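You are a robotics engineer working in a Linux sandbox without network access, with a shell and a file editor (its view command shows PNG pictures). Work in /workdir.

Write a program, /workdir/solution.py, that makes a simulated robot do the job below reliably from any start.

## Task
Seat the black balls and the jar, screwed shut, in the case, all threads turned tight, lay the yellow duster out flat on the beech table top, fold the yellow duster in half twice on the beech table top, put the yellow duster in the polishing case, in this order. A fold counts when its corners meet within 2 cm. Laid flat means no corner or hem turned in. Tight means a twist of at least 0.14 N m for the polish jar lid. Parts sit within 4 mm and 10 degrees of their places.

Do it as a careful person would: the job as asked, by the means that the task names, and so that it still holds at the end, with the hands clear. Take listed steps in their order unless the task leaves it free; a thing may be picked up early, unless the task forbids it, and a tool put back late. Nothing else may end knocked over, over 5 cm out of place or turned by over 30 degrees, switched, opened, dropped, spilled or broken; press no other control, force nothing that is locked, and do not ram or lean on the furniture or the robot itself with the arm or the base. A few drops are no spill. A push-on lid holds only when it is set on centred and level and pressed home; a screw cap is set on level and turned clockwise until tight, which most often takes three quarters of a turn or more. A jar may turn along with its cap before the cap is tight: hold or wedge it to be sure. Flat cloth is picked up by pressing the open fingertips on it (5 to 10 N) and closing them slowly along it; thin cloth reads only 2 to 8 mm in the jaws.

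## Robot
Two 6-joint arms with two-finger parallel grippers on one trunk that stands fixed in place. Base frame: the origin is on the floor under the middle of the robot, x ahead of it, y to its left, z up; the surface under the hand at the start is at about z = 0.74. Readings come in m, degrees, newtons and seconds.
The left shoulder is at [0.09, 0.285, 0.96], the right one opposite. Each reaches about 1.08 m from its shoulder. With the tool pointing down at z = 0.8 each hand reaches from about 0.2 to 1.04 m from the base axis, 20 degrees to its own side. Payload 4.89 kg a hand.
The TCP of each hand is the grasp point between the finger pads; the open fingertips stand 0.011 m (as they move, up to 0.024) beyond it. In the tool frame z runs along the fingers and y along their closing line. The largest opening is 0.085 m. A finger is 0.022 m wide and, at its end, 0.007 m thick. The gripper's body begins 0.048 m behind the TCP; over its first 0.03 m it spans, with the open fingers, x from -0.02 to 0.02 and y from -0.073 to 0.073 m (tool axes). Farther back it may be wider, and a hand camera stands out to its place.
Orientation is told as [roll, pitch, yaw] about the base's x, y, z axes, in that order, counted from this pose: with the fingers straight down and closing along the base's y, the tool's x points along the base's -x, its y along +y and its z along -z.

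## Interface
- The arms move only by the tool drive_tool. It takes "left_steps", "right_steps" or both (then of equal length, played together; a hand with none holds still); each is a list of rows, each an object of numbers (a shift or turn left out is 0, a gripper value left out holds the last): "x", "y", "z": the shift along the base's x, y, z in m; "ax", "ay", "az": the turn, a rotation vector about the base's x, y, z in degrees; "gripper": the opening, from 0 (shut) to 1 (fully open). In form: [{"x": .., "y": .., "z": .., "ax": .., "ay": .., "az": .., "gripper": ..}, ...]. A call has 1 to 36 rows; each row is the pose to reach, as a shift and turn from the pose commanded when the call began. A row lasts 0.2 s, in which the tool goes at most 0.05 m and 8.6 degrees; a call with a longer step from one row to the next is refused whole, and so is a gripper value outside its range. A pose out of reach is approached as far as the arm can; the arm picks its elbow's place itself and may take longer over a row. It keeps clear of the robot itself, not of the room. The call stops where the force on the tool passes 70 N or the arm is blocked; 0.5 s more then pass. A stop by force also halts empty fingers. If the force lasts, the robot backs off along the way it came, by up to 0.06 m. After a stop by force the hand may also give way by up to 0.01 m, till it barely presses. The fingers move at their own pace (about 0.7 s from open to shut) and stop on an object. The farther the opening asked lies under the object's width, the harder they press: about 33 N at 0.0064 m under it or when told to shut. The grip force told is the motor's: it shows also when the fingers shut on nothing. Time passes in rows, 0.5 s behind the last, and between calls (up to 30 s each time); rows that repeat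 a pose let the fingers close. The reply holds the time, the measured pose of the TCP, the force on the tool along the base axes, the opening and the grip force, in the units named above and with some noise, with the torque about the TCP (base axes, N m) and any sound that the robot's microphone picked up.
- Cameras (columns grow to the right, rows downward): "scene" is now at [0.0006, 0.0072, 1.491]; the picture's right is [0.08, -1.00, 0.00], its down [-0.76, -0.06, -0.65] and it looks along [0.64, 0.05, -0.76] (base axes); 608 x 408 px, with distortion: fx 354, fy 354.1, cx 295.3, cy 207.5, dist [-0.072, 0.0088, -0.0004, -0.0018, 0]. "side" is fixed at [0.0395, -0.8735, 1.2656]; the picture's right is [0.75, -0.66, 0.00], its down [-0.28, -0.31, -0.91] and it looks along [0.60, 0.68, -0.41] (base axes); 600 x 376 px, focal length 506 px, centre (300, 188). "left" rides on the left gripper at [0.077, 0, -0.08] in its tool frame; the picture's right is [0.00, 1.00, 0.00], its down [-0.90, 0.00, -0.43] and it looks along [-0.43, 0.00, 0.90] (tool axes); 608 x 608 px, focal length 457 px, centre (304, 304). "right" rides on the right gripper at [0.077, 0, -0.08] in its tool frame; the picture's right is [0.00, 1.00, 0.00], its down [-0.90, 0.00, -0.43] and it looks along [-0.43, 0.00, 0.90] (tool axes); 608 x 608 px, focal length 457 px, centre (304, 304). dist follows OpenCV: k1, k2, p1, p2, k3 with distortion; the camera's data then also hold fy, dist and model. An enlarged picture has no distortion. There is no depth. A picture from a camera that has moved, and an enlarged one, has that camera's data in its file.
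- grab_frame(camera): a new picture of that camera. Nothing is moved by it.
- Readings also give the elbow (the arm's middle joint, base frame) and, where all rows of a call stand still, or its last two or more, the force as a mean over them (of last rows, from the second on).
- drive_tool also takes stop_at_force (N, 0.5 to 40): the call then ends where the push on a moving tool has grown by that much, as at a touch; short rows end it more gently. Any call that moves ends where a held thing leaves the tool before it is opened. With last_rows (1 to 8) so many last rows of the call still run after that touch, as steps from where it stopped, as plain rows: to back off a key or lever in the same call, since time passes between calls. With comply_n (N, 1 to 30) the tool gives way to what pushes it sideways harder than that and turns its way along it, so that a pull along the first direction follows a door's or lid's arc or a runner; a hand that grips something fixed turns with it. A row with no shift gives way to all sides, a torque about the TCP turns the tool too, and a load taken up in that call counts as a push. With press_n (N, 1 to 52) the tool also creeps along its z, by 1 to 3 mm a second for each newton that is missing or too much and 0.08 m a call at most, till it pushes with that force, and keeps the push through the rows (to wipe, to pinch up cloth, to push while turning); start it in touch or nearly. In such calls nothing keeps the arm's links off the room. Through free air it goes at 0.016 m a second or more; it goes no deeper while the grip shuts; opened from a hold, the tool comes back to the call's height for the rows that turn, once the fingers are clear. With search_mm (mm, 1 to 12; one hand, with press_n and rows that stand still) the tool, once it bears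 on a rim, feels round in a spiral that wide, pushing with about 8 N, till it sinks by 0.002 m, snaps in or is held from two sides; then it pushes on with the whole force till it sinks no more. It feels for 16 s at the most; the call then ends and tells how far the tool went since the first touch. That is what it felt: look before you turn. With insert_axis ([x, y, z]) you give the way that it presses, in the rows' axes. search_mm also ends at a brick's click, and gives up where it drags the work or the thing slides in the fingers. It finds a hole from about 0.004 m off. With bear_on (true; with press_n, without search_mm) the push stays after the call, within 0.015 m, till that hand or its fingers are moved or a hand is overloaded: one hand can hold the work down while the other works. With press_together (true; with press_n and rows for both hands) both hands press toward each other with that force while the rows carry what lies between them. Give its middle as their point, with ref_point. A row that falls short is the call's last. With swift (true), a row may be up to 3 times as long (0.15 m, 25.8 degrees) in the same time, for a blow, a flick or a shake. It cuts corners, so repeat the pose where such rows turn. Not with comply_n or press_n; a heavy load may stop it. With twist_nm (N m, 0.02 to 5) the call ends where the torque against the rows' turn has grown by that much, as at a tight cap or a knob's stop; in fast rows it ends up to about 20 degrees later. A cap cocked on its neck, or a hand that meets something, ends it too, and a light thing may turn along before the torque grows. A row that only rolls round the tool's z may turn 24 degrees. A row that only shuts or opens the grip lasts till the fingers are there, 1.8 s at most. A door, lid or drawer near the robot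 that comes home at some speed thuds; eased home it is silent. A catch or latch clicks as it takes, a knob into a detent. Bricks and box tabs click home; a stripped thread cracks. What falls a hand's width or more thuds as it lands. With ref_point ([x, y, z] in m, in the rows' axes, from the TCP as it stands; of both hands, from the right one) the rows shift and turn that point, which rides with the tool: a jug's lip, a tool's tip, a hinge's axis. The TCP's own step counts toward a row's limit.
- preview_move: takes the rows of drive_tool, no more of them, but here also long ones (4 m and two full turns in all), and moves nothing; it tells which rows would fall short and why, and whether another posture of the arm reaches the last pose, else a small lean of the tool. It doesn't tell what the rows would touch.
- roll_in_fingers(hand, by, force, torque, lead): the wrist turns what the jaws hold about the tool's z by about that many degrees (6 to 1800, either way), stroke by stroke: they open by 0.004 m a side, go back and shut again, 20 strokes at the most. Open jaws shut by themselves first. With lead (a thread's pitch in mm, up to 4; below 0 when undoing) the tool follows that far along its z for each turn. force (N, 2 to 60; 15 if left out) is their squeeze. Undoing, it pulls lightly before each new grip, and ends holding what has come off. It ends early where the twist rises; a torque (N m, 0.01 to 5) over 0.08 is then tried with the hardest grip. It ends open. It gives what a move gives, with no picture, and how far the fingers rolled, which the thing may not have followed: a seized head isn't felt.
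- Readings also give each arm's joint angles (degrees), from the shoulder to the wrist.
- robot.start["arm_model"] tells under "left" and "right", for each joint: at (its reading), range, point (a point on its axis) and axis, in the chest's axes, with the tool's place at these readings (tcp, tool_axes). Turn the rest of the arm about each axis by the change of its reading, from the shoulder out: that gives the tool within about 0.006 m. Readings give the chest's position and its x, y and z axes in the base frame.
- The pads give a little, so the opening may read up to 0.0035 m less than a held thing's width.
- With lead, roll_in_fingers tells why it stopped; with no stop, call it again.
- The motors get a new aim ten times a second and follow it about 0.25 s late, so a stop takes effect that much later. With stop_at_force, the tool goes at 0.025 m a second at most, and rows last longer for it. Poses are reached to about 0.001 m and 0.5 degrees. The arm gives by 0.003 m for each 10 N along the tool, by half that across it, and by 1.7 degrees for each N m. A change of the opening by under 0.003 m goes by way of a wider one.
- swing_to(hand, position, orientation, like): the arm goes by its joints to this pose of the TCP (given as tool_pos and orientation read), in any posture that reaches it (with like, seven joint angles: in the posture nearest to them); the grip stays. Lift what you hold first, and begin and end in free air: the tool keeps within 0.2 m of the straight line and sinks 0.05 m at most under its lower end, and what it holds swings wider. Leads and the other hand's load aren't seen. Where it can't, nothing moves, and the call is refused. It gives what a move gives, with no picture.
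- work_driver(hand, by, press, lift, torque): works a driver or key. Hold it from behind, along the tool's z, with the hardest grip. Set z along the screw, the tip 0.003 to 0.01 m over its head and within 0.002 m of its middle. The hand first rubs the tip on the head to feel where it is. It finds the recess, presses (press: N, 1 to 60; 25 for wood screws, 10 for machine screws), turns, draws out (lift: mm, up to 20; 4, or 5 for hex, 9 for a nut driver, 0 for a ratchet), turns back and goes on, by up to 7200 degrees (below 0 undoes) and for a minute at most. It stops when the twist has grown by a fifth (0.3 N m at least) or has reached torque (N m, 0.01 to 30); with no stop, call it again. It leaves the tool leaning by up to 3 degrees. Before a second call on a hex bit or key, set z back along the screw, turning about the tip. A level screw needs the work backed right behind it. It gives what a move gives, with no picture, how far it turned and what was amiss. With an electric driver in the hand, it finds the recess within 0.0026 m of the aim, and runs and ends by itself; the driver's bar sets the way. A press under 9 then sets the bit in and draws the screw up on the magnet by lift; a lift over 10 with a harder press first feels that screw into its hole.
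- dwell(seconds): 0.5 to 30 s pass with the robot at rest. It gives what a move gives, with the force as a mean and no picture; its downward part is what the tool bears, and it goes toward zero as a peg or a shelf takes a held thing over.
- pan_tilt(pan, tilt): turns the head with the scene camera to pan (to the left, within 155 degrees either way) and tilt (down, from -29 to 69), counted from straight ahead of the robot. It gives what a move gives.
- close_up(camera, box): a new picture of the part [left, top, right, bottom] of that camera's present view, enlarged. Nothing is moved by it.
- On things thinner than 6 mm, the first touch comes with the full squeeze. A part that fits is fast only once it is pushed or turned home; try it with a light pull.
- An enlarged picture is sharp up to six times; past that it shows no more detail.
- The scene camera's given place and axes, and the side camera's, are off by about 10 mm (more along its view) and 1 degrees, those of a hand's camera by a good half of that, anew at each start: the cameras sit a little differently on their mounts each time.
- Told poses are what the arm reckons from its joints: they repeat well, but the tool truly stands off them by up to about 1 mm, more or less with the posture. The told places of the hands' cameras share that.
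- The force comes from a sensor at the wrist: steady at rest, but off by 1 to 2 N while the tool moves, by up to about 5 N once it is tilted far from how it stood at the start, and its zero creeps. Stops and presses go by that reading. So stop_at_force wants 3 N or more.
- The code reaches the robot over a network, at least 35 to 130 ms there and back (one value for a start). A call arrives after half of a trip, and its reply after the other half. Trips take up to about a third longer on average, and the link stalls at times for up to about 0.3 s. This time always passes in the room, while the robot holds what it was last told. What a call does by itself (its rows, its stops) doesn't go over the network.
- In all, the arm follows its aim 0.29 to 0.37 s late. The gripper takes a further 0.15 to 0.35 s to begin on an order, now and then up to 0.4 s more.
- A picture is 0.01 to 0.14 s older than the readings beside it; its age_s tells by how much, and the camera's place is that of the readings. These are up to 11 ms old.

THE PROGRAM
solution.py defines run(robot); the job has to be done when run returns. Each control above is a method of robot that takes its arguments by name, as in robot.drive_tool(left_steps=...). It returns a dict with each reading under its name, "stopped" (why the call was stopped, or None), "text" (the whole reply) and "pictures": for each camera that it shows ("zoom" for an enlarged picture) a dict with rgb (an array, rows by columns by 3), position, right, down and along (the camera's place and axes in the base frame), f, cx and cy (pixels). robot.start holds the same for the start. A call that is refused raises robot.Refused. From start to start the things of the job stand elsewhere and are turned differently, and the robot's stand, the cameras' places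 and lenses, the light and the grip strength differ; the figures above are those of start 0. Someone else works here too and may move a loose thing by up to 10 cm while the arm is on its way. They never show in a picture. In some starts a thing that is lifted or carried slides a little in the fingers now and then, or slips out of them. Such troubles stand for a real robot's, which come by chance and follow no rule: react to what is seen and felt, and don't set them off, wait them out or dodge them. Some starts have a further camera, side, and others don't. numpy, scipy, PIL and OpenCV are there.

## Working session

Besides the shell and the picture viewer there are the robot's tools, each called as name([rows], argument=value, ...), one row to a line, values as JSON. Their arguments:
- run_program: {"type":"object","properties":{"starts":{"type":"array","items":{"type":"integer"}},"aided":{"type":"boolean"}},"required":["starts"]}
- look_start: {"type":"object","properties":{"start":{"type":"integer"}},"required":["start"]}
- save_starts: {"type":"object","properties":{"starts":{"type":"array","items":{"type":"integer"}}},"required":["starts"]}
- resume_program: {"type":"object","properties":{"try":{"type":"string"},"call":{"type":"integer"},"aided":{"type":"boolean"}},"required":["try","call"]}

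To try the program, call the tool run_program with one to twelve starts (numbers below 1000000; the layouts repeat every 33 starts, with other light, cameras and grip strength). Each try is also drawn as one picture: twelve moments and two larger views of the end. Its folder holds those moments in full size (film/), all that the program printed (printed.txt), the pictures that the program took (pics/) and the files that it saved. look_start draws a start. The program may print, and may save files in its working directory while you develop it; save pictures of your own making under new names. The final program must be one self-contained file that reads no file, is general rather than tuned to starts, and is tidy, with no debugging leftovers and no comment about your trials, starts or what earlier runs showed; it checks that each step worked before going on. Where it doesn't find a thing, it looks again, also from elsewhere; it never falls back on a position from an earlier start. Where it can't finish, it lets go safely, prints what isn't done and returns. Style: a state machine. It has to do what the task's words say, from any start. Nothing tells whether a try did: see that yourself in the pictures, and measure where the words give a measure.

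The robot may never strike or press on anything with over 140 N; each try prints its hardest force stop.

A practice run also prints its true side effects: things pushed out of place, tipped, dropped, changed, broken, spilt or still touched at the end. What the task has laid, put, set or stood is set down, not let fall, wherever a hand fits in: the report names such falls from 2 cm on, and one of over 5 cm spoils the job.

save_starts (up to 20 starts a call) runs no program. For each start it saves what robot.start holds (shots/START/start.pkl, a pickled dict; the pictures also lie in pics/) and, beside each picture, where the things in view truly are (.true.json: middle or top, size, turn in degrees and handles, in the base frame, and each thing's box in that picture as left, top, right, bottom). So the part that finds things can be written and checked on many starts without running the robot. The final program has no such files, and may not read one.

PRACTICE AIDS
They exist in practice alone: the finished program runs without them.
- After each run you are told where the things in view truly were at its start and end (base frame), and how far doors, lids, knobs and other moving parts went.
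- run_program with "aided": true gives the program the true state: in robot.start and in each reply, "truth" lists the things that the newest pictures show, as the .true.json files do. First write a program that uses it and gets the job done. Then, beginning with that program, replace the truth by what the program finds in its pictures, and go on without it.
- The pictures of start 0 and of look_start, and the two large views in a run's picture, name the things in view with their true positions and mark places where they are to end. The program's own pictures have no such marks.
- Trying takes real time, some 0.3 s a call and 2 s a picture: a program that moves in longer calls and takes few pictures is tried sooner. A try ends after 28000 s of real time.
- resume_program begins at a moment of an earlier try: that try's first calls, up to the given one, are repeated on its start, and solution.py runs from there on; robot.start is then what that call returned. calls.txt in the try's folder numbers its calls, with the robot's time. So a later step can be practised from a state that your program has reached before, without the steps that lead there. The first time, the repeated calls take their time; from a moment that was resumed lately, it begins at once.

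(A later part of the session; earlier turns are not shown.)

```bash
cd /workdir && cat src/c_find.py src/d_parts.py
```

```text
# ---------------------------------------------------------------- camera mounts and the table

def wood_grain(view, centre):
    plan = Plan(view, centre, 0.24, 0.0008)
    grain = cv2.GaussianBlur(plan.light, (0, 0), 0.8) - cv2.GaussianBlur(plan.light, (0, 0), 6)
    bare = cv2.morphologyEx((plan.wood() & (plan.red < 0.08)).astype(np.uint8), cv2.MORPH_CLOSE, plan.disc(0.008))
    return plan, grain, cv2.erode(bare, np.ones((41, 41), np.uint8))


def grain_matches(first, second, search, half=16):
    """The pixels at which two views show the same marks in the wood."""
    (plan, grain, bare), (other_plan, other_grain, other_bare) = first, second
    edge = half + search
    shared = np.pad((bare & other_bare)[edge:-edge, edge:-edge], edge)
    marks = cv2.goodFeaturesToTrack(grain, 50, 0.03, 15, mask=shared, blockSize=11)
    pairs = []
    for u, v in [] if marks is None else marks[:, 0].astype(int):
        fit = cv2.matchTemplate(other_grain[v - edge:v + edge + 1, u - edge:u + edge + 1],
                                grain[v - half:v + half + 1, u - half:u + half + 1], cv2.TM_CCOEFF_NORMED)
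        _, peak, _, (a, b) = cv2.minMaxLoc(fit)
        if peak > 0.65 and min(a, b) > 0 and max(a, b) < 2 * search:
            before, after = np.array([fit[b, a - 1], fit[b - 1, a]]), np.array([fit[b, a + 1], fit[b + 1, a]])
            fraction = (before - after) / (before + after - 2 * peak - 1e-6) / 2
            pairs.append([(u, v), fraction + (u + a - search, v + b - search)])
    points = above(plan.to_base(np.reshape(pairs, (-1, 2, 2))), 0.0)
    return plan.view.project(points[:, 0]), other_plan.view.project(points[:, 1])


def find_mount(shots, centre):
    """The shift and turn of a hand camera that make its pictures of the table agree, or None."""
    mount = np.zeros(6)
    for search in (36, 10, 5):
        grains = [wood_grain(View.of_hand(picture, pose, mount), centre) for picture, pose in shots]
        matches = [(i, j, *grain_matches(grains[i], grains[j], search))
                   for i, j in itertools.combinations(range(len(shots)), 2)]

        def misfit(trial):
            views = [View.of_hand(picture, pose, trial) for picture, pose in shots]
            return np.concatenate([(views[i].ground(a) - views[j].ground(b)).ravel() for i, j, a, b in matches]
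                                  + [0.02 * trial]) * 1000

        for tolerance in (3.0, 0.5):
            mount = least_squares(misfit, mount, loss="cauchy", f_scale=tolerance, x_scale=0.01).x
    errors = abs(misfit(mount))
    DBG.log("mount", mount, len(errors), np.median(errors))  #DBG
    return mount if (errors < 0.6).sum() > max(80, 0.6 * len(errors)) else None


def find_table(views):
    """The frame (x away from the robot) and half sizes of as much table top as the views show, or None."""
    plans = [Plan(view, (0.5, 0.0), 1.2, 0.004) for view in views]
    blobs = plans[0].blobs(np.any([plan.wood() for plan in plans], axis=0), speck=0.05)
    blobs = [blob for blob in blobs if area(blob) > 0.015 and cdist(blob[::4], blobs[0][::4]).min() < 0.25]
    if sum(map(area, blobs)) < 0.2:
        return None
    outline = hull(np.vstack(blobs))
    frame, half = box_around(outline, bearing(centroid(outline)))
    if half[0] > half[1]:
        frame, half = box_around(outline, frame.angle + 90 * np.sign(frame.axes[1] @ frame.origin))
    return frame, half - 0.005



# ---------------------------------------------------------------- the case and the parts in pictures

def hexagon(centre, flats, corner_bearing):
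    return ring(centre, flats / np.sqrt(3), 6, corner_bearing)


def case_rims():
    """Points along the case's outer edge and its tray's rim, and the ways outward from them."""
    figures = rectangle(CASE_HALF), TRAY_AT + rectangle(TRAY_HALF)
    marks = [(point, heading(bearing(b - a) + 90)) for figure in figures
             for a, b in zip(figure, np.roll(figure, 1, axis=0))
             for point in np.linspace(a, b, int(distance(a, b) / 0.003))[1:-1]]
    return np.moveaxis(marks, 1, 0)


RIM_POINTS, RIM_OUTWARD = case_rims()


def rim_contrast(view, case, spread):
    """How much lighter the picture is just outside the case's rims than just inside them."""
    outer, inner = (above(case.to_base(RIM_POINTS + side * RIM_OUTWARD), CASE_HEIGHT) for side in (spread, -spread))
    shown = view.shows(outer)
    step = np.log((view.sample(outer) + 8) / (view.sample(inner) + 8))
    return np.tanh(np.maximum(step[shown], 0) / 0.6).sum() / max(shown.sum(), 100)


def fit_case(view, case):
    """The case's frame near a rough one, and how clearly its rims show there."""
    def moved(change):
        return Frame(case.origin + change[:2] / 1000, case.angle + change[2] / 2)

    change, grid = np.zeros(3), np.mgrid[-4:5, -4:5, -1.6:1.7:0.8].reshape(3, -1).T
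    for step, spread in ((3, 0.002), (1, 0.0007)):
        change = max(change + step * grid, key=lambda trial: rim_contrast(view, moved(trial), spread + 0.0005))
        simplex = change + np.vstack([np.zeros(3), np.eye(3)]) * spread * 600
        change = minimize(lambda trial: -rim_contrast(view, moved(trial), spread), change, method="Nelder-Mead",
                          options={"initial_simplex": simplex, "xatol": 0.05, "fatol": 0.001}).x
    return moved(change), rim_contrast(view, moved(change), 0.0012)


def find_case(view, table):
    """The case's frame, with x toward its pocket, if a view shows all of it; else None."""
    plan = Plan(view, table.origin, 0.7, 0.002, CASE_HEIGHT)
    walnut = plan.seen & (plan.light < -0.55) & (abs(plan.red - 0.14) < 0.16) & (abs(plan.yellow + 0.02) < 0.18)
    for outline in plan.blobs(walnut, speck=0.014, crack=0.006):
        box, half = box_around(outline, table.angle)
        if abs(np.sort(half)[::-1] - CASE_HALF).max() < 0.015:
            lengthwise = box.angle + 90 * (half[1] > half[0])
            case, clarity = max((fit_case(view, Frame(box.origin, wrap(lengthwise + turn))) for turn in (0, 180)),
                                key=lambda fit: fit[1])
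            DBG.log("case", case.origin, case.angle, clarity)  #DBG
            if clarity > 0.33:
                return case
    return None


def ball_mask(plan):
    ground = ndimage.grey_closing(plan.light, size=int(0.02 / plan.scale))
    black = (plan.light < -0.8) & (plan.red + plan.yellow < -0.2) & (plan.red > -0.5)
    return ndimage.binary_fill_holes(black | (ground > -0.5) & (plan.light < ground - 0.7))


def polish_mask(plan):
    return (plan.light > -1.7) & (abs(plan.red - 0.04) < 0.125) & (plan.yellow < -0.15)


def glaze_mask(plan):
    return (plan.light > -0.7) & (plan.yellow < -0.15)


def lid_mask(plan):
    return plan.red > 0.33


# A part is found by a round mark of one colour: its mask, its radius, and how high over the part's foot it lies.
# The fingers take the part where it has this width, with their tips at this height over its foot.
# Seated, its foot is at this height and its mark shows within this play of the seat.
Part = namedtuple("Part", "name mask radius mark height width tips seated play")
BALL = Part("ball", ball_mask, 0.0057, 0.007, 2 * BALL_RADIUS, 2 * BALL_RADIUS, 0.0018, 0.0156, 0.0045)
JAR = Part("jar", polish_mask, POLISH_RADIUS, JAR_HEIGHT, JAR_HEIGHT, JAR_FLATS, 0.019, 0.005, 0.0035)
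FALLEN_JAR = Part("fallen jar", glaze_mask, 0.027, JAR_FLATS / 2, JAR_FLATS, 0.047, 0.012, 0.0, 0.0)
LID = Part("lid", lid_mask, LID_RADIUS, 0.0105, LID_HEIGHT, 2 * LID_RADIUS, 0.0025, 0.045, 0.006)


def find_marks(view, part, centre, half, foot=0.0):
    """The places, nearest the centre first, where a view shows such a part, if its foot is at this height."""
    plan = Plan(view, centre, half, min(half / 250, 0.001), foot + part.mark)
    places = []
    for outline in plan.blobs(plan.seen & part.mask(plan), speck=0.5 * part.radius, crack=0.002):
        size = np.sqrt(area(outline) / np.pi)
        place = centroid(outline)
        spokes = np.linalg.norm(outline - place, axis=1)
        if 0.7 < size / part.radius < 1.35 and spokes.min() > 0.55 * spokes.max():
            around = ring(place, 1.15 * size + 0.001)
            walled = plan.at((plan.red < -0.08) & (plan.light > -1.5), around).mean() > 0.25
            if plan.at(plan.seen, around).all() and (walled or part is not JAR):
                places.append(place)
    return sorted(places, key=lambda place: distance(place, centre[:2]))


def on_rest(view, place):
    """Whether a ball lies on the green rest."""
    plan = Plan(view, place, 0.03, 0.001, BALL_RADIUS)
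    return plan.at(plan.red < -0.55, ring(place, 0.012)).mean() > 0.5


def jar_agreement(plan, height, *solids):
    """How well some convex solids, each given by its corners, cover what is pale in a plan drawn at this height."""
    covered = [plan.inside(hull(plan.view.ground(plan.view.project(solid), height))) for solid in solids]
    return np.clip(-(plan.yellow[np.any(covered, axis=0)] + 0.12) / 0.08, -1, 1).sum()


def jar_corner(view, place):
    """The bearing of one of the six corners of the standing jar."""
    height = place[2] + JAR_SHOULDER
    plan = Plan(view, place, 0.05, 0.0003, height)
    bodies = (np.vstack([above(hexagon(place, JAR_FLATS, angle), level) for level in (place[2], height)])
              for angle in range(60))
    agreements = [jar_agreement(plan, height, body) for body in bodies]
    return float(np.argmax(ndimage.gaussian_filter1d(agreements, 2.0, mode="wrap")))


def fallen_jar_frame(view, place):
    """The middle of the body of the jar that lies on a flat, with x toward its neck."""
    height = place[2] + JAR_FLATS / 2
    plan = Plan(view, place, 0.06, 0.0005, height)
    body = np.array([(x, *point) for x in (0, JAR_SHOULDER) for point in hexagon((0, 0), JAR_FLATS, 0)])
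    neck = np.array([(x, *point) for x in (0, JAR_HEIGHT) for point in ring((0, 0), NECK_RADIUS)])

    def placed(trial):
        return Frame(place[:2] + trial[:2] / 3000, trial[2])

    def misfit(trial):
        return -jar_agreement(plan, height, *(np.c_[placed(trial).to_base(solid[:, :2] - (JAR_SHOULDER / 2, 0)),
                                                    TABLE_Z + height + solid[:, 2]] for solid in (body, neck)))

    simplexes = (np.vstack([np.zeros(3), 12 * np.eye(3)]) + angle * UP for angle in range(0, 360, 30))
    fits = [minimize(misfit, simplex[0], method="Nelder-Mead", options={"initial_simplex": simplex, "maxfev": 100})
            for simplex in simplexes]
    return placed(min(fits, key=lambda fit: fit.fun).x)


def slide_between(before, after, rim, search=30):
    """By how many pixels a held part, with this rim in the first view, has moved in the second."""
    first, second = (np.float32(np.pad(tones(view.rgb) * (0.15, 1, 1), [(search, search)] * 2 + [(0, 0)], "edge"))
                     for view in (before, after))
    left, top, width, height = cv2.boundingRect(before.project(rim))
    fit = cv2.matchTemplate(second[top:, left:][:height + 2 * search, :width + 2 * search],
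                            first[top + search:, left + search:][:height, :width], cv2.TM_CCOEFF_NORMED)
    DBG.log("slide", np.subtract(cv2.minMaxLoc(fit)[3], search), fit.max())  #DBG
    return distance(cv2.minMaxLoc(fit)[3], (search, search))
```

```bash
cd /workdir && cat src/i_folder.py
```

```text
# ---------------------------------------------------------------- spreading, folding and stowing

PINCH_DEPTH, OFF_MIDDLE, QUARTER_REACH = 0.015, 0.046, 0.105
OVERHANG, CORNER_OVERHANG, BRINK_GAP = 0.02, 0.028, 0.0025
MOST_LACK = 0.008


class Folder:
    """Spreads, folds and stows the duster."""

    def __init__(self, bench):
        self.bench, self.rig, self.fingers = bench, bench.rig, Fingers(bench.rig)
        self.site = self.brink = self.place = self.length = None
        self.hangs = self.strokes = self.spins = self.tugs = self.all_tugs = self.undone = 0
        self.spines, self.held, self.tried = [], [], []

    def laid(self, place, move, spines=()):
        """Notes where a move has left the duster, where it held it, and the bearings of the spines of its folds."""
        self.place, self.spines, self.length, self.brink = place, list(spines), 0.0, None
        self.held = [place_of(TIP, route[-1])[:2] for route in move.routes.values()]
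        self.tried, self.strokes, self.spins, self.tugs = [], 0, 0, 0

    def choose_site(self):
        """The place and direction for spreading the duster that both hands reach best."""
        bench, choices = self.bench, []
        for along, turn in itertools.product(np.arange(-0.5, 0.5, 0.02), range(-60, 61, 30)):
            depth = 0.05 + DUSTER_SIDE / 2 * abs(heading(turn)).sum()
            site = Frame(bench.table.to_base([depth - bench.half[0], along]), bench.table.angle + turn)
            corners = site.to_base(rectangle(DUSTER_SIDE / 2))
            room = self.room_by_case(site.origin) - 0.002 * abs(turn)
            if abs(along) < bench.half[1] - 0.23 and room > 0.21:
                reach = max(distance(corner, self.rig.arms[hand].base[:2]) for corner, hand in zip(corners[::3], HANDS))
                choices.append((max(reach, 0.9) + 0.01 * reach - 0.3 * min(room, 0.27) + abs(turn) / 900, site))
        return min(choices, key=lambda choice: choice[0])[1]

    def trail(self, length):
        """Frames and heights that let this much hanging cloth down before the table and draw it onto the edge."""
        table, site = self.bench.table, self.site
        slant = (site.angle - table.angle) / 2
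        depth, along = table.to_local(site.origin) + (self.bench.half[0], 0)
        edge = table.to_base([-self.bench.half[0], along - depth * np.tan(np.radians(slant))])
        before = Frame(edge - 0.04 * table.axes[0], table.angle)
        return [(before, length + 0.05), (before, length - 0.08),
                (Frame(edge + 0.2 * length * table.axes[0], table.angle + 0.7 * slant), 0.05)]

    def ahead(self, along):
        return Frame(self.site.to_base([along, 0]), self.site.angle)

    def see(self):
        """The duster's shape, from a view of all of it."""
        bench = self.bench
        self.site = self.site or self.choose_site()
        wide = (find_duster(view, view.ground(view.centre), 0.5, 0.002) for view in bench.search_views())
        known = [] if self.place is None else [self.place]
        for place in itertools.chain(known, (shape.centre for shape in wide if shape)):
            for _ in range(3):
                shape = find_duster(bench.overview(place, 0.52, lean=-12), place)
                if shape is None or shape.is_whole() and distance(shape.centre, place) < 0.08:
                    break
                place = shape.centre
            if shape:
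                self.place = shape.centre
                DBG.cloth("seen"); DBG.pics[-1]["tag"] = "duster"; DBG.seen = DBG.pics[-1]; DBG.note(folds=len(self.spines), cover=shape.cover); DBG.snap(self)  #DBG
                return shape
        raise Setback("the duster is not in sight")

    def draw_out(self, tips, floor=0.0):
        """Draws the duster out by the first of some tips that allows it, as far as in reach; tells whether it did."""
        return any(self.draw_by(tip, share, floor) for share in (1.0, 0.6, 0.3) for tip in tips)

    def draw_by(self, tip, share, floor):
        """Hangs the duster from one tip and trails it over the site; tells whether that could be done."""
        middle = self.site.origin + 0.02 * self.away()
        way = unit(self.bench.table.axes[0] + 0.7 * self.away())
        point, turn = tip.point + PINCH_DEPTH * tip.inward, wrap(bearing(-way) - bearing(tip.inward))
        stops = [stop(point, 0.06), stop((point + self.place) / 2, 0.25)]
        stops += [stop(middle + share * along * way, height, turn) for along, height in (
            (-0.14, 0.41), (-0.14, 0.38), (0.14, 0.035), (0.15, 0.004), (0.24, 0.004))]
        move = self.fingers.plan([Hold(point, bearing(tip.inward), PINCH_WIDTH, stops)], slack=45)
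        if move:
            DBG.note(op="single", picks=[tip.point], cost=move.cost)  #DBG
            self.tried.append(tip.point)
            self.fingers.pinch(move, PINCH_WIDTH, floor)
            self.fingers.carry(move, last=-4, pace=0.035)
            self.hangs = 0
            self.laid(middle + 0.05 * way, move)
            self.fingers.unpinch(move, PINCH_WIDTH)
        return bool(move)

    def hem(self, tips):
        """The frame midway between two tips that faces away from the rest of the duster."""
        a, b = (tip.point for tip in tips)
        out = heading(bearing(a - b) + 90)
        return Frame((a + b) / 2, bearing(out * np.sign(out @ (a - self.place))))

    def hang_plan(self, tips):
        """A move that lifts the duster by two tips and draws it over the table's edge onto the site, same side up."""
        hem, holds = self.hem(tips), []
        if abs(wrap(self.bench.table.angle - hem.angle)) > 110:
            return None
        way = [(Frame(hem.to_base([-0.02, 0]), hem.angle), 0.04),
               (Frame((hem.origin + self.place) / 2, hem.angle), 0.28),
               *self.trail(DUSTER_SIDE), (self.ahead(0.06), 0.02), (self.ahead(0.05), 0.004), (self.ahead(0.15), 0.004)]
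        for tip in tips:
            point = tip.point + PINCH_DEPTH * tip.inward
            closing = hem.angle + 180 + 20 * np.sign(hem.to_local(point)[1])
            holds.append(Hold(point, closing, PINCH_WIDTH, carried(point, hem, way)))
        return self.fingers.plan(holds, slack=45)

    def lay_out(self, shape, tips):
        """Lays the duster out by two tips, or first turns it for that; tells whether either could be done."""
        move, facing = self.hang_plan(tips), self.hem(tips).angle
        askew = abs(wrap(facing - self.site.angle)) > 30
        if self.spins < 2 and (move is None or move.cost > 2.6 + self.spins and askew):
            self.spins += 1
            self.slide(Frame(self.place, facing), self.ahead(-0.02), lag=40 * shape.cover)
            return True
        if move is None:
            return False
        DBG.note(op="pair", picks=[tip.point for tip in tips], cost=move.cost, ends=[r[-1] for r in move.routes.values()])  #DBG
        self.tried += [tip.point for tip in tips]
        self.fingers.pinch(move, PINCH_WIDTH)
        self.hangs += 1
        self.fingers.carry(move, last=7, pace=0.035)
        slack = DUSTER_SIDE - 0.005 - distance(tips[0].point, tips[1].point)
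        if slack > 0.01:
            move = self.fingers.stretch(move, slack)
        self.fingers.carry(move, first=7, last=-4, pace=0.03)
        self.laid(self.ahead(-0.02).origin, move)
        self.fingers.unpinch(move, PINCH_WIDTH)
        return True

    def smooth(self, corner, inward, reach):
        """Pins the cloth with one finger this far inside a corner, and strokes it lightly outward with the other."""
        move = self.fingers.plan([Hold(corner, bearing(inward), reach, [stop(corner, 0.03)])], slack=30)
        if move:
            (hand, route), = move.routes.items()
            poses = [shifted(pose, np.r_[np.zeros(4), -1.8 * inward]) for pose in route[1::-1]]
            self.fingers.begin(move._replace(routes={hand: poses}), (0.003, reach), STROKE_FORCE + 1)
            self.fingers.withdraw([hand])

    def tidy(self, shape):
        """Strokes out the corners of a nearly flat duster that fall short, else squares it; tells whether it did."""
        dents = [(corner, dent) for corner, dent in zip(shape.corners(), shape.dents()) if 0.007 < dent < 0.05]
        if self.strokes or not dents:
            return max(shape.dents()) < 0.013 and self.square(shape)
        self.strokes += 1
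        for corner, dent in dents:
            DBG.note(op="smooth", picks=[d[0] for d in dents])  #DBG
            inward = unit(shape.centre - corner)
            self.smooth(corner + max(0.0, 2 * dent - 0.065) * inward, inward, min(0.08, 0.06 + dent))
        return True

    def square(self, shape):
        """Draws out the flat duster's hem or diagonal that lacks most of its length; tells whether it did."""
        (lack, ends), holds = shape.lack(), []
        if not MOST_LACK < lack < 0.04 or self.tugs >= 3:
            return False
        for corner, other in itertools.permutations(ends):
            point, out = corner + 0.025 * unit(shape.centre - corner), unit(corner - other)
            holds.append(Hold(point, bearing(out), 0.0, [stop(point, 0), stop(point + (lack / 2 + 0.001) * out, 0)]))
        move = self.fingers.plan(holds, slack=75)
        if move:
            DBG.note(op="tug", picks=list(ends), lack=lack, cost=move.cost)  #DBG
            self.tugs, self.all_tugs = self.tugs + 1, self.all_tugs + 1
            self.fingers.slide(move, 0.004)
        return bool(move)

    def free(self, shape):
        """Wipes the fingertips on which the duster has caught along the table."""
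        hand = min(HANDS, key=lambda hand: distance(self.rig.pose(hand)[:3], shape.plan.view.position))
        arm = self.rig.arms[hand]
        self.place, self.spines = self.ahead(-0.04).origin, []
        route = [arm.leaning(TIP, above(self.ahead(along).origin, 0), arm.azimuth(self.place)) for along in (-0.1, 0)]
        self.fingers.slide(Move(0, {hand: route}) if route[1] is not None else None, PINCH_WIDTH)

    def retried(self, tip, deeper=0.0):
        """A tip, taken further in and valued less for each time that the fingers missed it."""
        misses = sum(distance(tip.point, point) < 0.03 for point in self.tried)
        point = self.bench.on_table(tip.point + (deeper + 0.005 * misses) * tip.inward, 0.0)
        return Tip(point, tip.inward, tip.merit - 0.4 * misses)

    def hem_merit(self, shape, tips):
        """The log of the odds that two tips are the ends of one hem, less if it has to be turned or was just held."""
        a, b = (tip.point for tip in tips)
        across = Frame(a, bearing(b - a)).to_local(shape.outline)[:, 1]
        bulge, misfit = min(across.max(), -across.min()), abs(shape.way_round(a, b) - 0.29)
        merit = 0.8 * sum(tip.merit for tip in tips) - 0.87 * np.log(10 * misfit + 0.1) - 24 * bulge
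        again = sum(distance(point, held) < 0.06 for point in (a, b) for held in self.held) >= 2
        turn = abs(wrap(self.hem(tips).angle - self.site.angle))
        return merit - 200 * max(distance(a, b) - 0.297, 0) - 2 * again - (0.2 + self.spins) * turn / 120

    def spread(self, shape):
        """Opens the duster further: by two tips, or by one where that has long been in vain."""
        if self.spines:
            self.spines, self.hangs = [], math.inf
            self.undone += 1
        if self.meets_case(shape):
            tips = [self.retried(tip, 0.015) for tip in shape.tips()]
            if self.draw_out(sorted(tips, key=lambda tip: -tip.merit), CASE_HEIGHT):
                return
        if shape.cover > 0.88 and self.tidy(shape):
            return
        tips = [self.retried(tip) for tip in shape.tips() if self.room_by_case(tip.point) > 0.025]
        pairs = [(a, b) for a, b in itertools.combinations(tips, 2) if 0.15 < distance(a.point, b.point) < 0.315]
        pairs.sort(key=lambda pair: -self.hem_merit(shape, pair))
        patience = np.interp(shape.cover, (0.3, 0.6, 0.9), (3, 6, 12))
        if self.hangs < patience and any(self.lay_out(shape, pair) for pair in pairs[:5]):
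            return
        tips.sort(key=lambda tip: -tip.merit - 15 * distance(tip.point, shape.centre))
        if not self.draw_out(tips):
            raise Setback("no tip of the duster is in reach")

    def away(self):
        """The way from the case toward the site, square to the case's side."""
        case = self.bench.case
        return max((sign * axis for axis in case.axes for sign in (1, -1)),
                   key=lambda way: way @ (self.site.origin - case.origin))

    def turn_over_plan(self, brink, overhang=OVERHANG):
        """A move that takes the end that overhangs at a brink, near its corners, and lays it on the other end.

        It keeps low, turns over early and gives way toward the spine, so that the spine's loose end rolls along flat.
        """
        out, spine = brink.axes[0], brink.axes[1] * np.copysign(1, brink.axes[1] @ heading(self.spines[0]))
        start = brink.to_base([BRINK_GAP, 0]) - OFF_MIDDLE * spine
        run = self.length + 0.002 - 2 * (overhang - BRINK_GAP)
        arc = ((0.06, 0.01, 0.07, 40), (0.2, 0.03, 0.105, -3), (0.43, 0.04, 0.105, -40), (0.8, 0.04, 0.09, -46),
               (0.98, 0.015, 0.055, -50), (1, 0, 0, -52))
        return self.fingers.edge_plan(start, out, [
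            stop(start + run * (aside * spine - along * out), CLAMP_HEIGHT + run * rise, lean=-lean * out)
            for along, aside, rise, lean in arc])

    def lift_in_plan(self, brink, overhang=CORNER_OVERHANG):
        """A move that lifts the duster by the corners that overhang at a brink and lays it in the tray."""
        case, start, moves = self.bench.case, Frame(brink.to_base([BRINK_GAP, 0]), brink.angle), []
        end = QUARTER_REACH - overhang + BRINK_GAP
        for corner in (135, -135, 45, -45):
            tray = Frame(case.to_base(TRAY_AT), brink.angle + wrap(case.angle + corner - brink.angle))
            way = ((start, -0.025, 0.07, 55), (start, -0.13, 0.22, 50), (tray, -0.06, 0.22, 62),
                   (tray, -0.065, 0.18, 62), (tray, 0.0, 0.105, 56), (tray, end - 0.025, 0.04, 48),
                   (tray, end, CASE_FLOOR + CLAMP_HEIGHT, 45))
            move = self.fingers.edge_plan(start.origin, start.axes[0], [
                stop(frame.to_base([along, 0]), height, frame.angle - start.angle, -lean * frame.axes[0])
                for frame, along, height, lean in way])
            moves.append(move and move._replace(cost=move.cost + (abs(tray.angle - start.angle) - abs(corner)) / 10))
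        return cheapest(moves)

    def choose_brink(self, plan):
        """The handiest place on the table's edge, facing outward, for which there is a plan; seen from close by."""
        bench, choices = self.bench, []
        for turn, along in itertools.product((90, 180, 270), np.arange(-0.5, 0.5, 0.02)):
            depth, width = bench.half[::-1] if turn % 180 else bench.half
            side = Frame(bench.table.origin, bench.table.angle + turn)
            brink = Frame(side.to_base([depth, along]), side.angle)
            if abs(along) < width - 0.1 and self.room_by_case(brink.to_base([-0.2, 0])) > 0.22:
                move = plan(brink)
                if move:
                    detour = distance(brink.origin, self.place) + abs(brink.axes[0] @ self.site.axes[0])
                    choices.append((move.cost + 30 * detour, brink))
        if not choices:
            raise Setback("no edge of the table is in reach")
        return bench.see_edge(min(choices, key=lambda choice: choice[0])[1])

    def halving_plan(self, ends):
        """A move that lifts the duster by the ends of a midline and draws it, doubled, onto the site."""
        line, angle = unit(ends[1] - ends[0]), self.bench.table.angle
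        first = Frame(ends.mean(axis=0), angle + wrap(bearing(line) + 90 - angle, 180))
        way = [(first, 0.06), (first, 0.18), *self.trail(DUSTER_SIDE / 2), (self.ahead(0.01), 0.025),
               (self.ahead(0.035), 0.004)]
        holds = []
        for point in (ends[0] + 0.017 * line, ends[1] - 0.017 * line):
            stops = np.array(carried(point, first, way))
            stops[-3:, 4:] = -35 * self.site.axes[0]
            holds.append(Hold(point, first.angle, 0.0, stops))
        move = self.fingers.plan(holds)
        return move and move._replace(cost=move.cost + abs(first.angle - angle) / 60)

    def fold_once(self, shape):
        """Lifts the duster along its midline, so that it hangs double, and lays it down."""
        middles = midpoints(shape.points())
        move = cheapest(self.halving_plan(ends) for ends in (middles[::2], middles[1::2]))
        if move is None:
            self.slide(box_around(shape.outline, self.site.angle)[0], self.site)
            return
        self.bench.overview(self.place, 0.5, -80); DBG.pics[-1]["tag"] = "side"  #DBG
        DBG.note(op="fold1", picks=[place_of(TIP, r[0])[:2] for r in move.routes.values()], cost=move.cost)  #DBG
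        self.fingers.pinch(move, 0.034)
        self.fingers.carry(move, last=7)
        self.fingers.carry(move, first=7)
        self.laid(self.ahead(-0.035).origin, move, [self.site.angle])
        self.fingers.brush_off(dict(zip(HANDS, [(0.012, 0.032), (0.012, -0.032)] @ self.site.axes)), 0.006)

    def take_at_brink(self, plan, end, wanted, thickness):
        """Slides an end of the duster this far over the brink or, if it lies so, takes it and returns the move on."""
        brink, overhang = self.brink, self.brink.to_local(end.origin)[0]
        ready = abs(wrap(end.angle - brink.angle)) < 6 and abs(overhang - wanted) < 0.004
        move = ready and plan(Frame(end.to_base([-overhang, 0]), end.angle), overhang)
        if not move:
            self.slide(Frame(end.to_base([-0.1, 0]), end.angle), Frame(brink.to_base([wanted - 0.1, 0]), brink.angle))
            return None
        DBG.note(op=("fold2", "stow")[len(self.spines) - 1], picks=[end.to_base([-self.length, 0]), end.origin])  #DBG
        self.tried.append(end.origin)
        if not self.fingers.clamp(move):
            self.brink = Frame(brink.to_base([0.002, 0]), brink.angle)
            raise Setback("the lower finger met the table's edge")
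        self.fingers.check_hold(move.routes, thickness if len(self.tried) < 3 else ONE_LAYER)
        return move

    def fold_twice(self, shape):
        """Slides one end of the halved duster over the table's edge, takes it there and lays it on the other."""
        middles = midpoints(shape.corners())
        ends = max(middles[::2], middles[1::2], key=lambda pair: distance(*pair))
        self.length = max(self.length, distance(*ends))
        self.brink = self.brink or self.choose_brink(self.turn_over_plan)
        inner, outer = sorted(ends, key=self.brink.axes[0].dot)
        way = unit(outer - inner)
        end = Frame(inner + self.length * way, bearing(way))
        move = self.take_at_brink(self.turn_over_plan, end, OVERHANG, TWO_LAYERS)
        if move:
            self.fingers.carry(move, first=3, pace=0.02)
            self.laid(inner + DUSTER_SIDE / 4 * way, move, [*self.spines, end.angle])
            DBG.pic(next(iter(move.routes)), "laid")  #DBG
            self.fingers.brush_off(dict.fromkeys(move.routes, -0.03 * way), 0.015)

    def room_by_case(self, point):
        return -depth_in(self.bench.case.to_base(rectangle(CASE_HALF)), point)

    def meets_case(self, shape):
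        return min(map(self.room_by_case, shape.outline[::10])) < 0.005

    def slide(self, start, goal, lag=0.0):
        """Slides the duster, whose rim may lag in a turn, from one frame to another or as far as is handy."""
        plans = []
        for share in (1.0, 0.7, 0.5, 0.3):
            shift, turn = share * (goal.origin - start.origin), share * wrap(goal.angle - start.angle)
            move = self.fingers.slide_plan(start.origin, start.origin + shift, turn, np.clip(turn / 2, -lag, lag))
            plans.append((move.cost - share if move else np.inf, move, shift, turn))
        _, move, shift, turn = min(plans, key=lambda plan: plan[0])
        DBG.note(op="slide", cost=move and move.cost)  #DBG
        self.fingers.slide(move, SLIDE_WIDTH)
        end = Frame(start.origin + shift, start.angle + turn)
        self.place, *self.held = end.to_base(start.to_local([self.place, *self.held]))
        self.spines = [spine + turn for spine in self.spines]

    def is_neat(self, shape):
        """Whether the duster lies as it should after its folds so far.

        It allows for the creases that much handling leaves, and for the droop of an end that was slid over the brink.
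        """
        folds, allowance = len(self.spines), 0.0003 * self.undone ** 2 + 0.004 * bool(self.brink)
        if self.meets_case(shape):
            centred = distance(self.bench.case.to_local(shape.centre), TRAY_AT) < 0.045
            return folds == 2 and centred and shape.fault(self.spines, STOWED) < allowance
        if folds:
            return shape.fault(self.spines, HALVED if folds == 1 else QUARTERED) < allowance
        allowance = min(0.0002 * self.all_tugs, 0.003)
        return shape.fault([], FLAT) < allowance and shape.lack()[0] < MOST_LACK + 2 * allowance

    def is_stowed(self, shape):
        return (abs(self.bench.case.to_local(shape.outline) - TRAY_AT) < TRAY_HALF + 0.002).all()

    def stow(self, shape):
        """Takes the folded duster by its four corners at the table's edge into the tray, or centres it there."""
        tray = Frame(self.bench.case.to_base(TRAY_AT), self.bench.case.angle)
        if self.meets_case(shape):
            self.slide(box_around(shape.outline, tray.angle)[0], tray)
            return
        self.brink = self.brink or self.choose_brink(self.lift_in_plan)
        corner = min(shape.corners(), key=sum(map(heading, self.spines)).dot)
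        end = Frame(corner, bearing(corner - shape.centre))
        move = self.take_at_brink(self.lift_in_plan, end, CORNER_OVERHANG, FOUR_LAYERS)
        if move:
            (hand, route), = move.routes.items()
            turn = route[-1][3] - route[0][3]
            self.fingers.carry(move, first=3, last=8, pace=0.02)
            self.fingers.carry(move, first=8, last=10, pace=0.02)
            self.fingers.carry(move, first=10, pace=0.012)
            self.laid(tray.origin, move, [spine + turn for spine in self.spines])
            DBG.pic(hand, "laid")  #DBG
            self.fingers.brush_off({hand: 0.032 * heading(end.angle + turn)}, 0.021)
```

```bash
cd /workdir && cat > tmp/k1.py <<'EOF'
import glob,re,numpy as np
# how far does a close fit move the case from the frame known before it?
rows=[]
for d in sorted(glob.glob('runs/07[89]_*')):
    t=open(d+'/printed.txt').read()
    L=[l for l in t.splitlines() if re.search(r'\bcase \[',l)]
    if not L:
        import os
        print(d, os.listdir(d)); break
    prev=None; out=[]
    for l in L:
        nums=[float(x) for x in re.findall(r'-?\d+\.?\d*(?:e-?\d+)?',l[l.index('case'):])]
        x,y,a,c=nums[:4]
        if c<0.33: continue
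        if prev is not None:
            out.append(np.hypot(x-prev[0],y-prev[1])*1000+abs(a-prev[2])*np.pi/180*170)
        prev=(x,y,a)
    print(d,np.round(out,1))
EOF
python3 - < tmp/k1.py; grep -n "CASE_HALF\|TRAY_HALF" src/a_core.py
```

```text
runs/078_start366 ['log.txt', 'film', 'calls.txt', 'solution.py', 'snaps.pkl', 'pics.pkl', 'printed.txt', 'pics', 'film.png']
40:CASE_HALF, CASE_HEIGHT, CASE_FLOOR = np.array([0.1385, 0.1043]), 0.020, 0.005
41:TRAY_AT, TRAY_HALF = np.array([-0.034, 0.0]), 0.0975
```

```bash
cd /workdir && cat src/e_duster.py src/h_fingers.py
```

```text
# ---------------------------------------------------------------- the duster in pictures

Tip = namedtuple("Tip", "point inward merit")
# Limits of neatness: the least and the most for the short and the long sides; the dent and the scatter at the cloth's
# own corners; and how deep an upper layer's edge may lie inside the outline, within some reach of those corners.
# At the spine's end that edge may lie deeper.
Limits = namedtuple("Limits", "least most dent scatter step reach")
FLAT = Limits((0.284, 0.284), (0.304, 0.304), 0.009, math.inf, math.inf, 0.0)
HALVED = Limits((0.138, 0.255), (0.153, 0.304), 0.009, math.inf, 0.015, 0.06)
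QUARTERED = Limits((0.128, 0.137), (0.156, 0.158), 0.0085, 0.02, 0.0085, 0.16)
STOWED = Limits((0.11, 0.125), (0.165, 0.168), 0.012, 0.02, 0.0105, 0.06)


def duster_mask(plan):
    tint = plan.yellow - plan.red
    possible = plan.seen & (plan.red > -0.25) & (plan.light > -2.0)
    surely = tint[possible & (tint > 0.28)]
    return possible & (tint > (np.clip(0.35 * np.median(surely), 0.14, 0.25) if len(surely) else 0.25))


def line_filter(angle):
    """A filter that tells by how much a thin line at this angle is darker than its sides."""
    along, across = Frame((0, 0), angle).to_local(np.mgrid[-10:11, -10:11].T).T
    weight = np.exp(-along ** 2 / 50 - across ** 2 / 3)
    kernel = weight * (across ** 2 - np.average(across ** 2, weights=weight))
    return np.float32(kernel / kernel[kernel > 0].sum())


def line_through(points):
    """The middle of a run of points, its direction from first to last, and their scatter about that line."""
    middle = points.mean(axis=0)
    _, spread, axes = np.linalg.svd(points - middle, full_matrices=False)
    return middle, axes[0] * np.sign(axes[0] @ (points[-1] - points[0])), spread[1] / np.sqrt(len(points))


def crossing(first, second):
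    along = np.linalg.lstsq(np.c_[first[1], -second[1]], second[0] - first[0], rcond=None)[0][0]
    return first[0] + along * first[1]


class Shape:
    """The outline of the duster as it lies."""

    def __init__(self, outline, plan):
        self.plan = plan
        self.outline = resampled(ndimage.gaussian_filter1d(outline, 1.0, axis=0, mode="wrap"), 0.001)
        self.centre = centroid(outline)
        self.cover = area(outline) / DUSTER_SIDE ** 2

    def is_whole(self):
        """Whether the outline keeps clear of the picture's edges and of the robot's own parts."""
        plan = self.plan
        hidden = (~plan.seen | (plan.light < -0.7) & (plan.yellow < -0.12)).astype(np.uint8)
        hidden = cv2.dilate(cv2.morphologyEx(hidden, cv2.MORPH_OPEN, plan.disc(0.012)), plan.disc(0.008))
        return plan.at(hidden, self.outline).sum() < 8

    def meets_fingers(self):
        """Whether the outline reaches an open fingertip of the hand whose camera shows it."""
        view = self.plan.view
        tips = np.array([(0, side * FULL_OPEN / 2, tip_length(FULL_OPEN)) for side in (1, -1)])
        pixels = view.project(view.position + (tips - CAMERA_PLACE) @ CAMERA_AXES @ view.axes.T)
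        return any(depth_in(self.outline, point) > -0.04 for point in view.ground(pixels))

    def way_round(self, a, b):
        """The length of the shorter way along the outline from one point to another."""
        steps = np.ptp(cdist([a, b], self.outline).argmin(axis=1))
        return min(steps, len(self.outline) - steps) / 1000

    def skew(self, index, first, last):
        """How far the outline is off square at one of its points, judged over this range of steps either way."""
        back, ahead = (line_through(self.outline[(index + sense * np.arange(first, last)) % len(self.outline)])[1]
                       for sense in (-1, 1))
        return min(abs(abs(wrap(bearing(back) - bearing(ahead))) - 87), 60)

    def tips(self):
        """The outline's points, each with the log of its chance to be a corner of the cloth: square and even."""
        inner = ndimage.binary_erosion(self.plan.inside(self.outline), iterations=4)
        cloth, shade = self.plan.points[inner], (self.plan.light + self.plan.red / 2)[inner]
        back, ahead = (np.roll(self.outline, shift, axis=0) - self.outline for shift in (12, -12))
        bend = np.linalg.norm(back + ahead, axis=1)
        tips = []
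        for index in np.flatnonzero((bend > 0.006) & (bend == ndimage.maximum_filter1d(bend, 17, mode="wrap"))):
            point, inward = self.outline[index], unit(back[index] + ahead[index])
            near = shade[cdist([point], cloth)[0] < 0.035]
            if len(near) and depth_in(self.outline, point + 0.004 * inward) > 0:
                doubt = 0.022 * self.skew(index, 4, 32) + 0.039 * self.skew(index, 3, 16)
                doubt += 0.9 * np.log((near.std() + 0.001) / 0.11)
                tips.append(Tip(point, inward, -np.logaddexp(0, doubt)))
        return tips

    def corners(self):
        """The corners of the four-sided figure that the outline's sides follow, anticlockwise."""
        frame, half = box_around(self.outline, 0.0)
        local = frame.to_local(self.outline) / half
        sides = []
        for angle in (0, 90, 180, 270):
            out, along = local @ heading(angle), abs(local @ heading(angle + 90))
            sides.append(line_through(self.outline[(out > along) & (along < 0.8)]))
        return np.array([crossing(sides[i], sides[(i + 1) % 4]) for i in range(4)])

    def points(self):
        """The points of the outline that reach farthest toward those corners."""
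        return self.outline[((self.corners() - self.centre) @ self.outline.T).argmax(axis=1)]

    def lack(self):
        """The most that a hem or diagonal of the unfolded duster lacks of its length, and the ends of that one."""
        points = self.points()
        lack, *ends = max(((DUSTER_SIDE - 0.003) * np.sqrt(2 - (j - i) % 2) - distance(points[i], points[j]), i, j)
                          for i, j in itertools.combinations(range(4), 2))
        return lack, points[ends]

    def dents(self):
        """How far the outline falls short of those corners."""
        return np.array([-depth_in(self.outline, corner) for corner in self.corners()])

    def inner_edges(self):
        """The points inside the outline at which the edge of an upper layer throws its line of shadow."""
        plan = self.plan
        light = np.log(plan.rgb[..., :2].sum(axis=-1, dtype=np.float32) + 16)
        lines = np.max([cv2.filter2D(light, -1, line_filter(angle)) for angle in range(0, 180, 15)], axis=0)
        return plan.points[(lines > 0.055) & ndimage.binary_erosion(plan.inside(self.outline), iterations=4)]

    def scatter(self, corner):
        """How far apart the likely corners of the cloth lie that stand out near a corner of the outline."""
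        points = [tip.point for tip in self.tips() if tip.merit > -2 and distance(tip.point, corner) < 0.085]
        return max((distance(*pair) for pair in itertools.combinations(points, 2)), default=0.0)

    def fault(self, spines, limits):
        """By how much this misses some limits, as the duster halved with a spine toward each of these bearings."""
        if not 0.8 < self.cover * 2 ** len(spines) < 1.2:
            return math.inf
        corners, edges = self.corners(), self.inner_edges()
        sides = np.sort(np.linalg.norm(corners - np.roll(corners, 1, axis=0), axis=1))
        own = np.argsort(corners @ sum(map(heading, spines), np.zeros(2)))[:4 >> len(spines)]
        gaps = cdist(edges, corners[own]).min(axis=1)
        step = max((depth_in(corners, point) - 0.6 * max(gap - 0.115, 0)
                    for point, gap in zip(edges, gaps) if gap < limits.reach), default=0.0)
        dent, scatter = self.dents()[own].max(), max(map(self.scatter, corners[own]))
        DBG.note(sides=sides, dent=dent, step=step, scatter=scatter)  #DBG
        return max(*(limits.least - sides[::2]), *(sides[1::2] - limits.most),
                   dent - limits.dent, scatter - limits.scatter, step - limits.step)


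def find_duster(view, centre, half=0.34, scale=0.001):
    """The duster's shape in a view, or None."""
    plan = Plan(view, centre, half, scale, height=0.002)
    blobs = plan.blobs(duster_mask(plan), speck=0.003, crack=0.003)
    return Shape(blobs[0], plan) if blobs and area(blobs[0]) > 0.003 else None


# ---------------------------------------------------------------- handling cloth

# A hold closes the fingers along a bearing: astride a point or, with a sweep, one finger from that point to the other.
# It then takes the point through its stops: rows of x, y, height over the table, turn, and lean in x and y.
Hold = namedtuple("Hold", "point closing sweep stops")
Move = namedtuple("Move", "cost routes")
PINCH_FORCE, STROKE_FORCE = 7, 5
PINCH_WIDTH, EDGE_WIDTH, SLIDE_WIDTH = 0.036, 0.057, 0.08
ONE_LAYER, TWO_LAYERS, FOUR_LAYERS = 0.0013, 0.0018, 0.0027
CLAMP_HEIGHT = 0.009


def stop(point, height, turn=0.0, lean=(0.0, 0.0)):
    return np.r_[point, height, turn, lean]


def carried(point, first, way):
    """The stops of a point that rides with a frame through a list of frames and heights."""
    turns = np.unwrap([0] + [frame.angle - first.angle for frame, _ in way], period=360)[1:]
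    return [stop(frame.to_base(first.to_local(point)), height, turn) for (frame, height), turn in zip(way, turns)]


def cheapest(moves):
    return min(filter(None, moves), key=lambda move: move.cost, default=None)


def lower_tip(yaw, lean, width):
    """The end, in tool axes, of the lower pad of a hand that leans along its closing line."""
    return np.array([0.0, -np.sign(heading(yaw + 90) @ lean) * width / 2, tip_length(width)])


class Fingers:
    """Plans and makes the moves of one or both hands on cloth."""

    def __init__(self, rig):
        self.rig = rig

    def postures(self, hand, hold, slack, tilts):
        """The poses in which a hand can begin a hold, each with its cost and the tilt that it keeps."""
        arm, postures = self.rig.arms[hand], []
        azimuths = [arm.azimuth(point) for point in (hold.point, hold.stops[-1])]
        for turn, side, tilt in itertools.product(range(-slack, slack + 1, 15), (90, -90), tilts):
            yaw = azimuths[0] + wrap(hold.closing + side + turn - azimuths[0])
            wound = max(abs(yaw - azimuths[0]), abs(yaw + hold.stops[-1][3] - azimuths[1]))
            middle = above(hold.point + hold.sweep / 2 * heading(hold.closing + turn), 0.0)
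            pose = arm.pitching(TIP, middle, yaw, tilt) if wound < 155 else None
            if pose is not None:
                postures.append((abs(turn) / 25 + np.linalg.norm(pose[4:]) / 20 + (wound / 140) ** 3, pose, tilt))
        return postures

    def route(self, hand, hold, first, tilt):
        """A hold's poses: open, closed, and through its stops; None if one is out of reach."""
        arm, line = self.rig.arms[hand], heading(first[3] + 90)
        sweep = hold.sweep * np.sign(line @ heading(hold.closing))
        poses = [first, shifted(first, sweep / 2 * line)]
        for x, y, height, turn, *lean in divided(hold.stops):
            yaw = first[3] + turn
            point = above((x, y) + sweep * heading(yaw + 90), height)
            if height < 0.021 and not any(lean):
                pose = arm.pitching(TIP, point, yaw, tilt, 44)
            else:
                pose = arm.leaning(TIP, point, yaw, lean + tilt * heading(yaw), 76)
            if pose is None or np.linalg.norm(pose[4:]) > 50 + 60 * height:
                return None
            poses.append(pose)
        return [raised(pose, FINGER_HALF_WIDTH * np.sin(np.radians(np.linalg.norm(pose[4:])))) for pose in poses]

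    def plan(self, holds, slack=0):
        """The cheapest move that gives one or two holds to the hands, or None."""
        tilts = (0,) if len(holds) == 1 else (0, 10, -10, 20, -20)
        postures = {(hand, index): self.postures(hand, hold, slack, tilts)
                    for hand in HANDS for index, hold in enumerate(holds)}

        @functools.cache
        def route(hand, index, choice):
            return self.route(hand, holds[index], *postures[hand, index][choice][1:])

        def best(hands):
            options = [[(posture[0], hand, index, choice) for choice, posture in enumerate(postures[hand, index])]
                       for index, hand in enumerate(hands)]
            for picks in sorted(itertools.product(*options), key=lambda picks: sum(pick[0] for pick in picks))[:250]:
                routes = {pick[1]: route(*pick[1:]) for pick in picks}
                if all(routes.values()) and (len(holds) == 1 or all(
                        self.rig.gap(dict(zip(routes, poses))) > 0.02 for poses in zip(*routes.values()))):
                    leans = [distance(poses[-1][4:], hold.stops[-1][4:])
                             for poses, hold in zip(routes.values(), holds)]
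                    return Move(sum(pick[0] for pick in picks) + sum(leans) / 30, routes)
            return None

        return cheapest(map(best, itertools.permutations(HANDS, len(holds))))

    def edge_plan(self, start, out, stops):
        """A move that leads the lower fingertip under cloth that hangs out at a point, then through some stops."""
        approach = [above(start + gap * out, height) for gap, height in ((0.04, -0.037), (0, -0.035), (0, 0.002))]
        for slope, (hand, arm) in itertools.product((70, 63, 56, 49), self.rig.arms.items()):
            yaw, lean = arm.azimuth(start) + wrap(bearing(out) + 90 - arm.azimuth(start), 180), -slope * out
            route = [pose_with(lower_tip(yaw, lean, EDGE_WIDTH), point, yaw, lean) for point in approach]
            if arm.spare(route[1]) > 0 and arm.wrist_is_clear(route[0]):
                route += [pose_with(TIP, above(row, row[2]), yaw + row[3], row[4:])
                          for row in divided([stop(start, CLAMP_HEIGHT, lean=lean), *stops], 2)]
                if all(arm.spare(pose) > 0 for pose in route[::-1]):
                    return Move(-slope, {hand: route})
        return None

    def slide_plan(self, start, end, turn, lag):
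        """A move that keeps both open fingertips on the table between two points, and overturns by a lag; or None."""
        moves = []
        for (hand, arm), roll in itertools.product(self.rig.arms.items(), range(-60, 61, 15)):
            yaw = arm.azimuth(start) + roll - (turn + lag) / 2
            route = [arm.pitching(UP * tip_length(SLIDE_WIDTH), above(point, 0.0), yaw + angle)
                     for point, angle in ((start, 0), (end, turn + lag), (end, turn))]
            if all(pose is not None for pose in route):
                lean = sum(np.linalg.norm(pose[4:]) for pose in route[:2])
                moves.append(Move(lean / 25 + abs(roll) / 300, {hand: route}))
        return cheapest(moves)

    def hover(self, poses, width, height=0.12):
        """Brings the hands over these poses."""
        self.rig.travel({hand: self.rig.arms[hand].lifted(pose, height) for hand, pose in poses.items()}, height, width)

    def press(self, hands, force, depth=0.035):
        for hand in hands:
            self.rig.touch(hand, depth)
        self.rig.call("drive_tool", **{hand + "_steps": [{"z": 0.0}] * 5 for hand in hands}, press_n=force)

    def land(self, move, width, force, floor=0.0):
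        """Presses the fingertips on the cloth where a move begins; it may lie this high over the table."""
        if move is None:
            raise Setback("the duster lies out of reach")
        poses = {hand: raised(route[0], floor) for hand, route in move.routes.items()}
        self.hover(poses, width)
        self.rig.move_all({hand: [raised(pose, 0.04), raised(pose, 0.014)] for hand, pose in poses.items()}, pace=0.025)
        self.press(poses, force, floor + 0.035)

    def rub(self, shifts, widths, force):
        """Takes the pressed fingertips slowly from one opening to another while the hands shift."""
        shares, steps = np.r_[np.linspace(0, 1, 12), 1], {}
        for hand, shift in shifts.items():
            pose = self.rig.pose(hand)
            steps[hand + "_steps"] = [self.rig.row(pose, shifted(pose, late * shift), np.interp(share, (0, 1), widths))
                                      for late, share in itertools.pairwise(shares)]
        if self.rig.call("drive_tool", **steps, press_n=force)["stopped"]:
            self.rig.grip(shifts, widths[1], widths[1], press_n=force)

    def begin(self, move, widths, force, floor=0.0):
        self.land(move, widths[0], force, floor)
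        self.rub({hand: route[1] - route[0] for hand, route in move.routes.items()}, widths, force)
        self.rig.follow({hand: [raised(self.rig.pose(hand), 0.007)] for hand in move.routes}, pace=0.002)

    def pinch(self, move, width, floor=0.0):
        self.begin(move, (width, 0.0), PINCH_FORCE, floor)
        self.check_hold(move.routes)

    def check_hold(self, hands, least=ONE_LAYER):
        DBG.widths(hands)  #DBG
        if min(map(self.rig.width, hands)) < least:
            raise Setback("the fingers have no hold of the duster")

    def clamp(self, move):
        """Brings the lower finger up under an overhanging edge and takes hold; tells whether its way was free."""
        (hand, route), = move.routes.items()
        self.hover({hand: route[0], OTHER[hand]: self.rig.refuge(OTHER[hand], route)}, EDGE_WIDTH)
        self.rig.move(hand, raised(route[0], 0.04), route[0], pace=0.02)
        if self.rig.follow({hand: route[1:3]}, pace=0.005, stop_at_force=10):
            self.rig.move(hand, route[0], pace=0.01)
            return False
        self.close_down(hand)
        return True

    def close_down(self, hand):
        """Shuts the upper finger on the lower one, which keeps its place."""
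        pose = self.rig.pose(hand)
        yaw, lean = pose[3], pose[4:]
        anchor = raised(place_of(lower_tip(yaw, lean, EDGE_WIDTH), pose), 0.001)
        rows = [self.rig.row(pose, pose_with(lower_tip(yaw, lean, width), anchor, yaw, lean), width)
                for width in np.r_[np.linspace(EDGE_WIDTH, 0, 10), 0, 0]]
        self.rig.call("drive_tool", **{hand + "_steps": rows})

    def drag(self, routes):
        """Takes the pressed fingertips along these routes from where they are, and lifts them off."""
        rig = self.rig
        rig.follow({hand: [shifted(rig.pose(hand), pose - route[0]) for pose in route[1:]]
                    for hand, route in routes.items()}, pace=0.012, turn_pace=5, press_n=STROKE_FORCE)
        self.withdraw(routes)

    def slide(self, move, width):
        self.land(move, width, STROKE_FORCE, floor=0.01)
        self.drag(move.routes)

    def carry(self, move, first=2, last=None, pace=0.025):
        self.rig.move_all({hand: route[first:last] for hand, route in move.routes.items()}, pace=pace)
        if last:
            self.check_hold(move.routes)

    def stretch(self, move, slack):
        """Draws the hands apart until the held hem is taut; returns the move, widened to match."""
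        rig = self.rig
        poses = {hand: rig.pose(hand) for hand in HANDS}
        out = {hand: unit(place_of(TIP, poses[hand]) - place_of(TIP, poses[OTHER[hand]])) for hand in HANDS}
        taut = rig.follow({hand: [shifted(poses[hand], out[hand] * slack / 2)] for hand in HANDS},
                          pace=0.002, stop_at_force=3)
        gain = distance(rig.pose("left")[:3], poses["left"][:3]) - 0.004 * bool(taut)
        return move._replace(routes={hand: [shifted(pose, gain * out[hand]) for pose in route]
                                     for hand, route in move.routes.items()})

    def withdraw(self, hands):
        rig = self.rig
        rig.follow({hand: [rig.arms[hand].lifted(rig.pose(hand), 0.1)] for hand in hands}, pace=0.02)

    def brush_off(self, shifts, rise):
        """Opens the fingers a little and shifts them off the cloth, which lays the held part down."""
        rig = self.rig
        rig.follow({hand: [raised(rig.pose(hand), rise / 3)] * 3 for hand in shifts}, width=0.016)
        ends = {hand: shifted(rig.pose(hand), np.r_[shift, rise]) for hand, shift in shifts.items()}
        rig.follow({hand: [rig.arms[hand].lifted(end, 0)] for hand, end in ends.items()}, pace=0.01)
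        self.withdraw(shifts)

    def unpinch(self, move, width):
        """Makes a move's last leg pressed on the cloth and opens on the way, which draws the pinched folds flat."""
        shifts = {}
        for hand, route in move.routes.items():
            step, line = route[-4] - route[-5], heading(route[-5][3] + 90)
            shifts[hand] = np.r_[line * np.copysign(math.hypot(*step[:2]), line @ step[:2]), step[2:]]
        self.press(shifts, STROKE_FORCE)
        self.rub(shifts, (0.004, width + 0.004), STROKE_FORCE)
        self.drag({hand: route[-4:] for hand, route in move.routes.items()})
```

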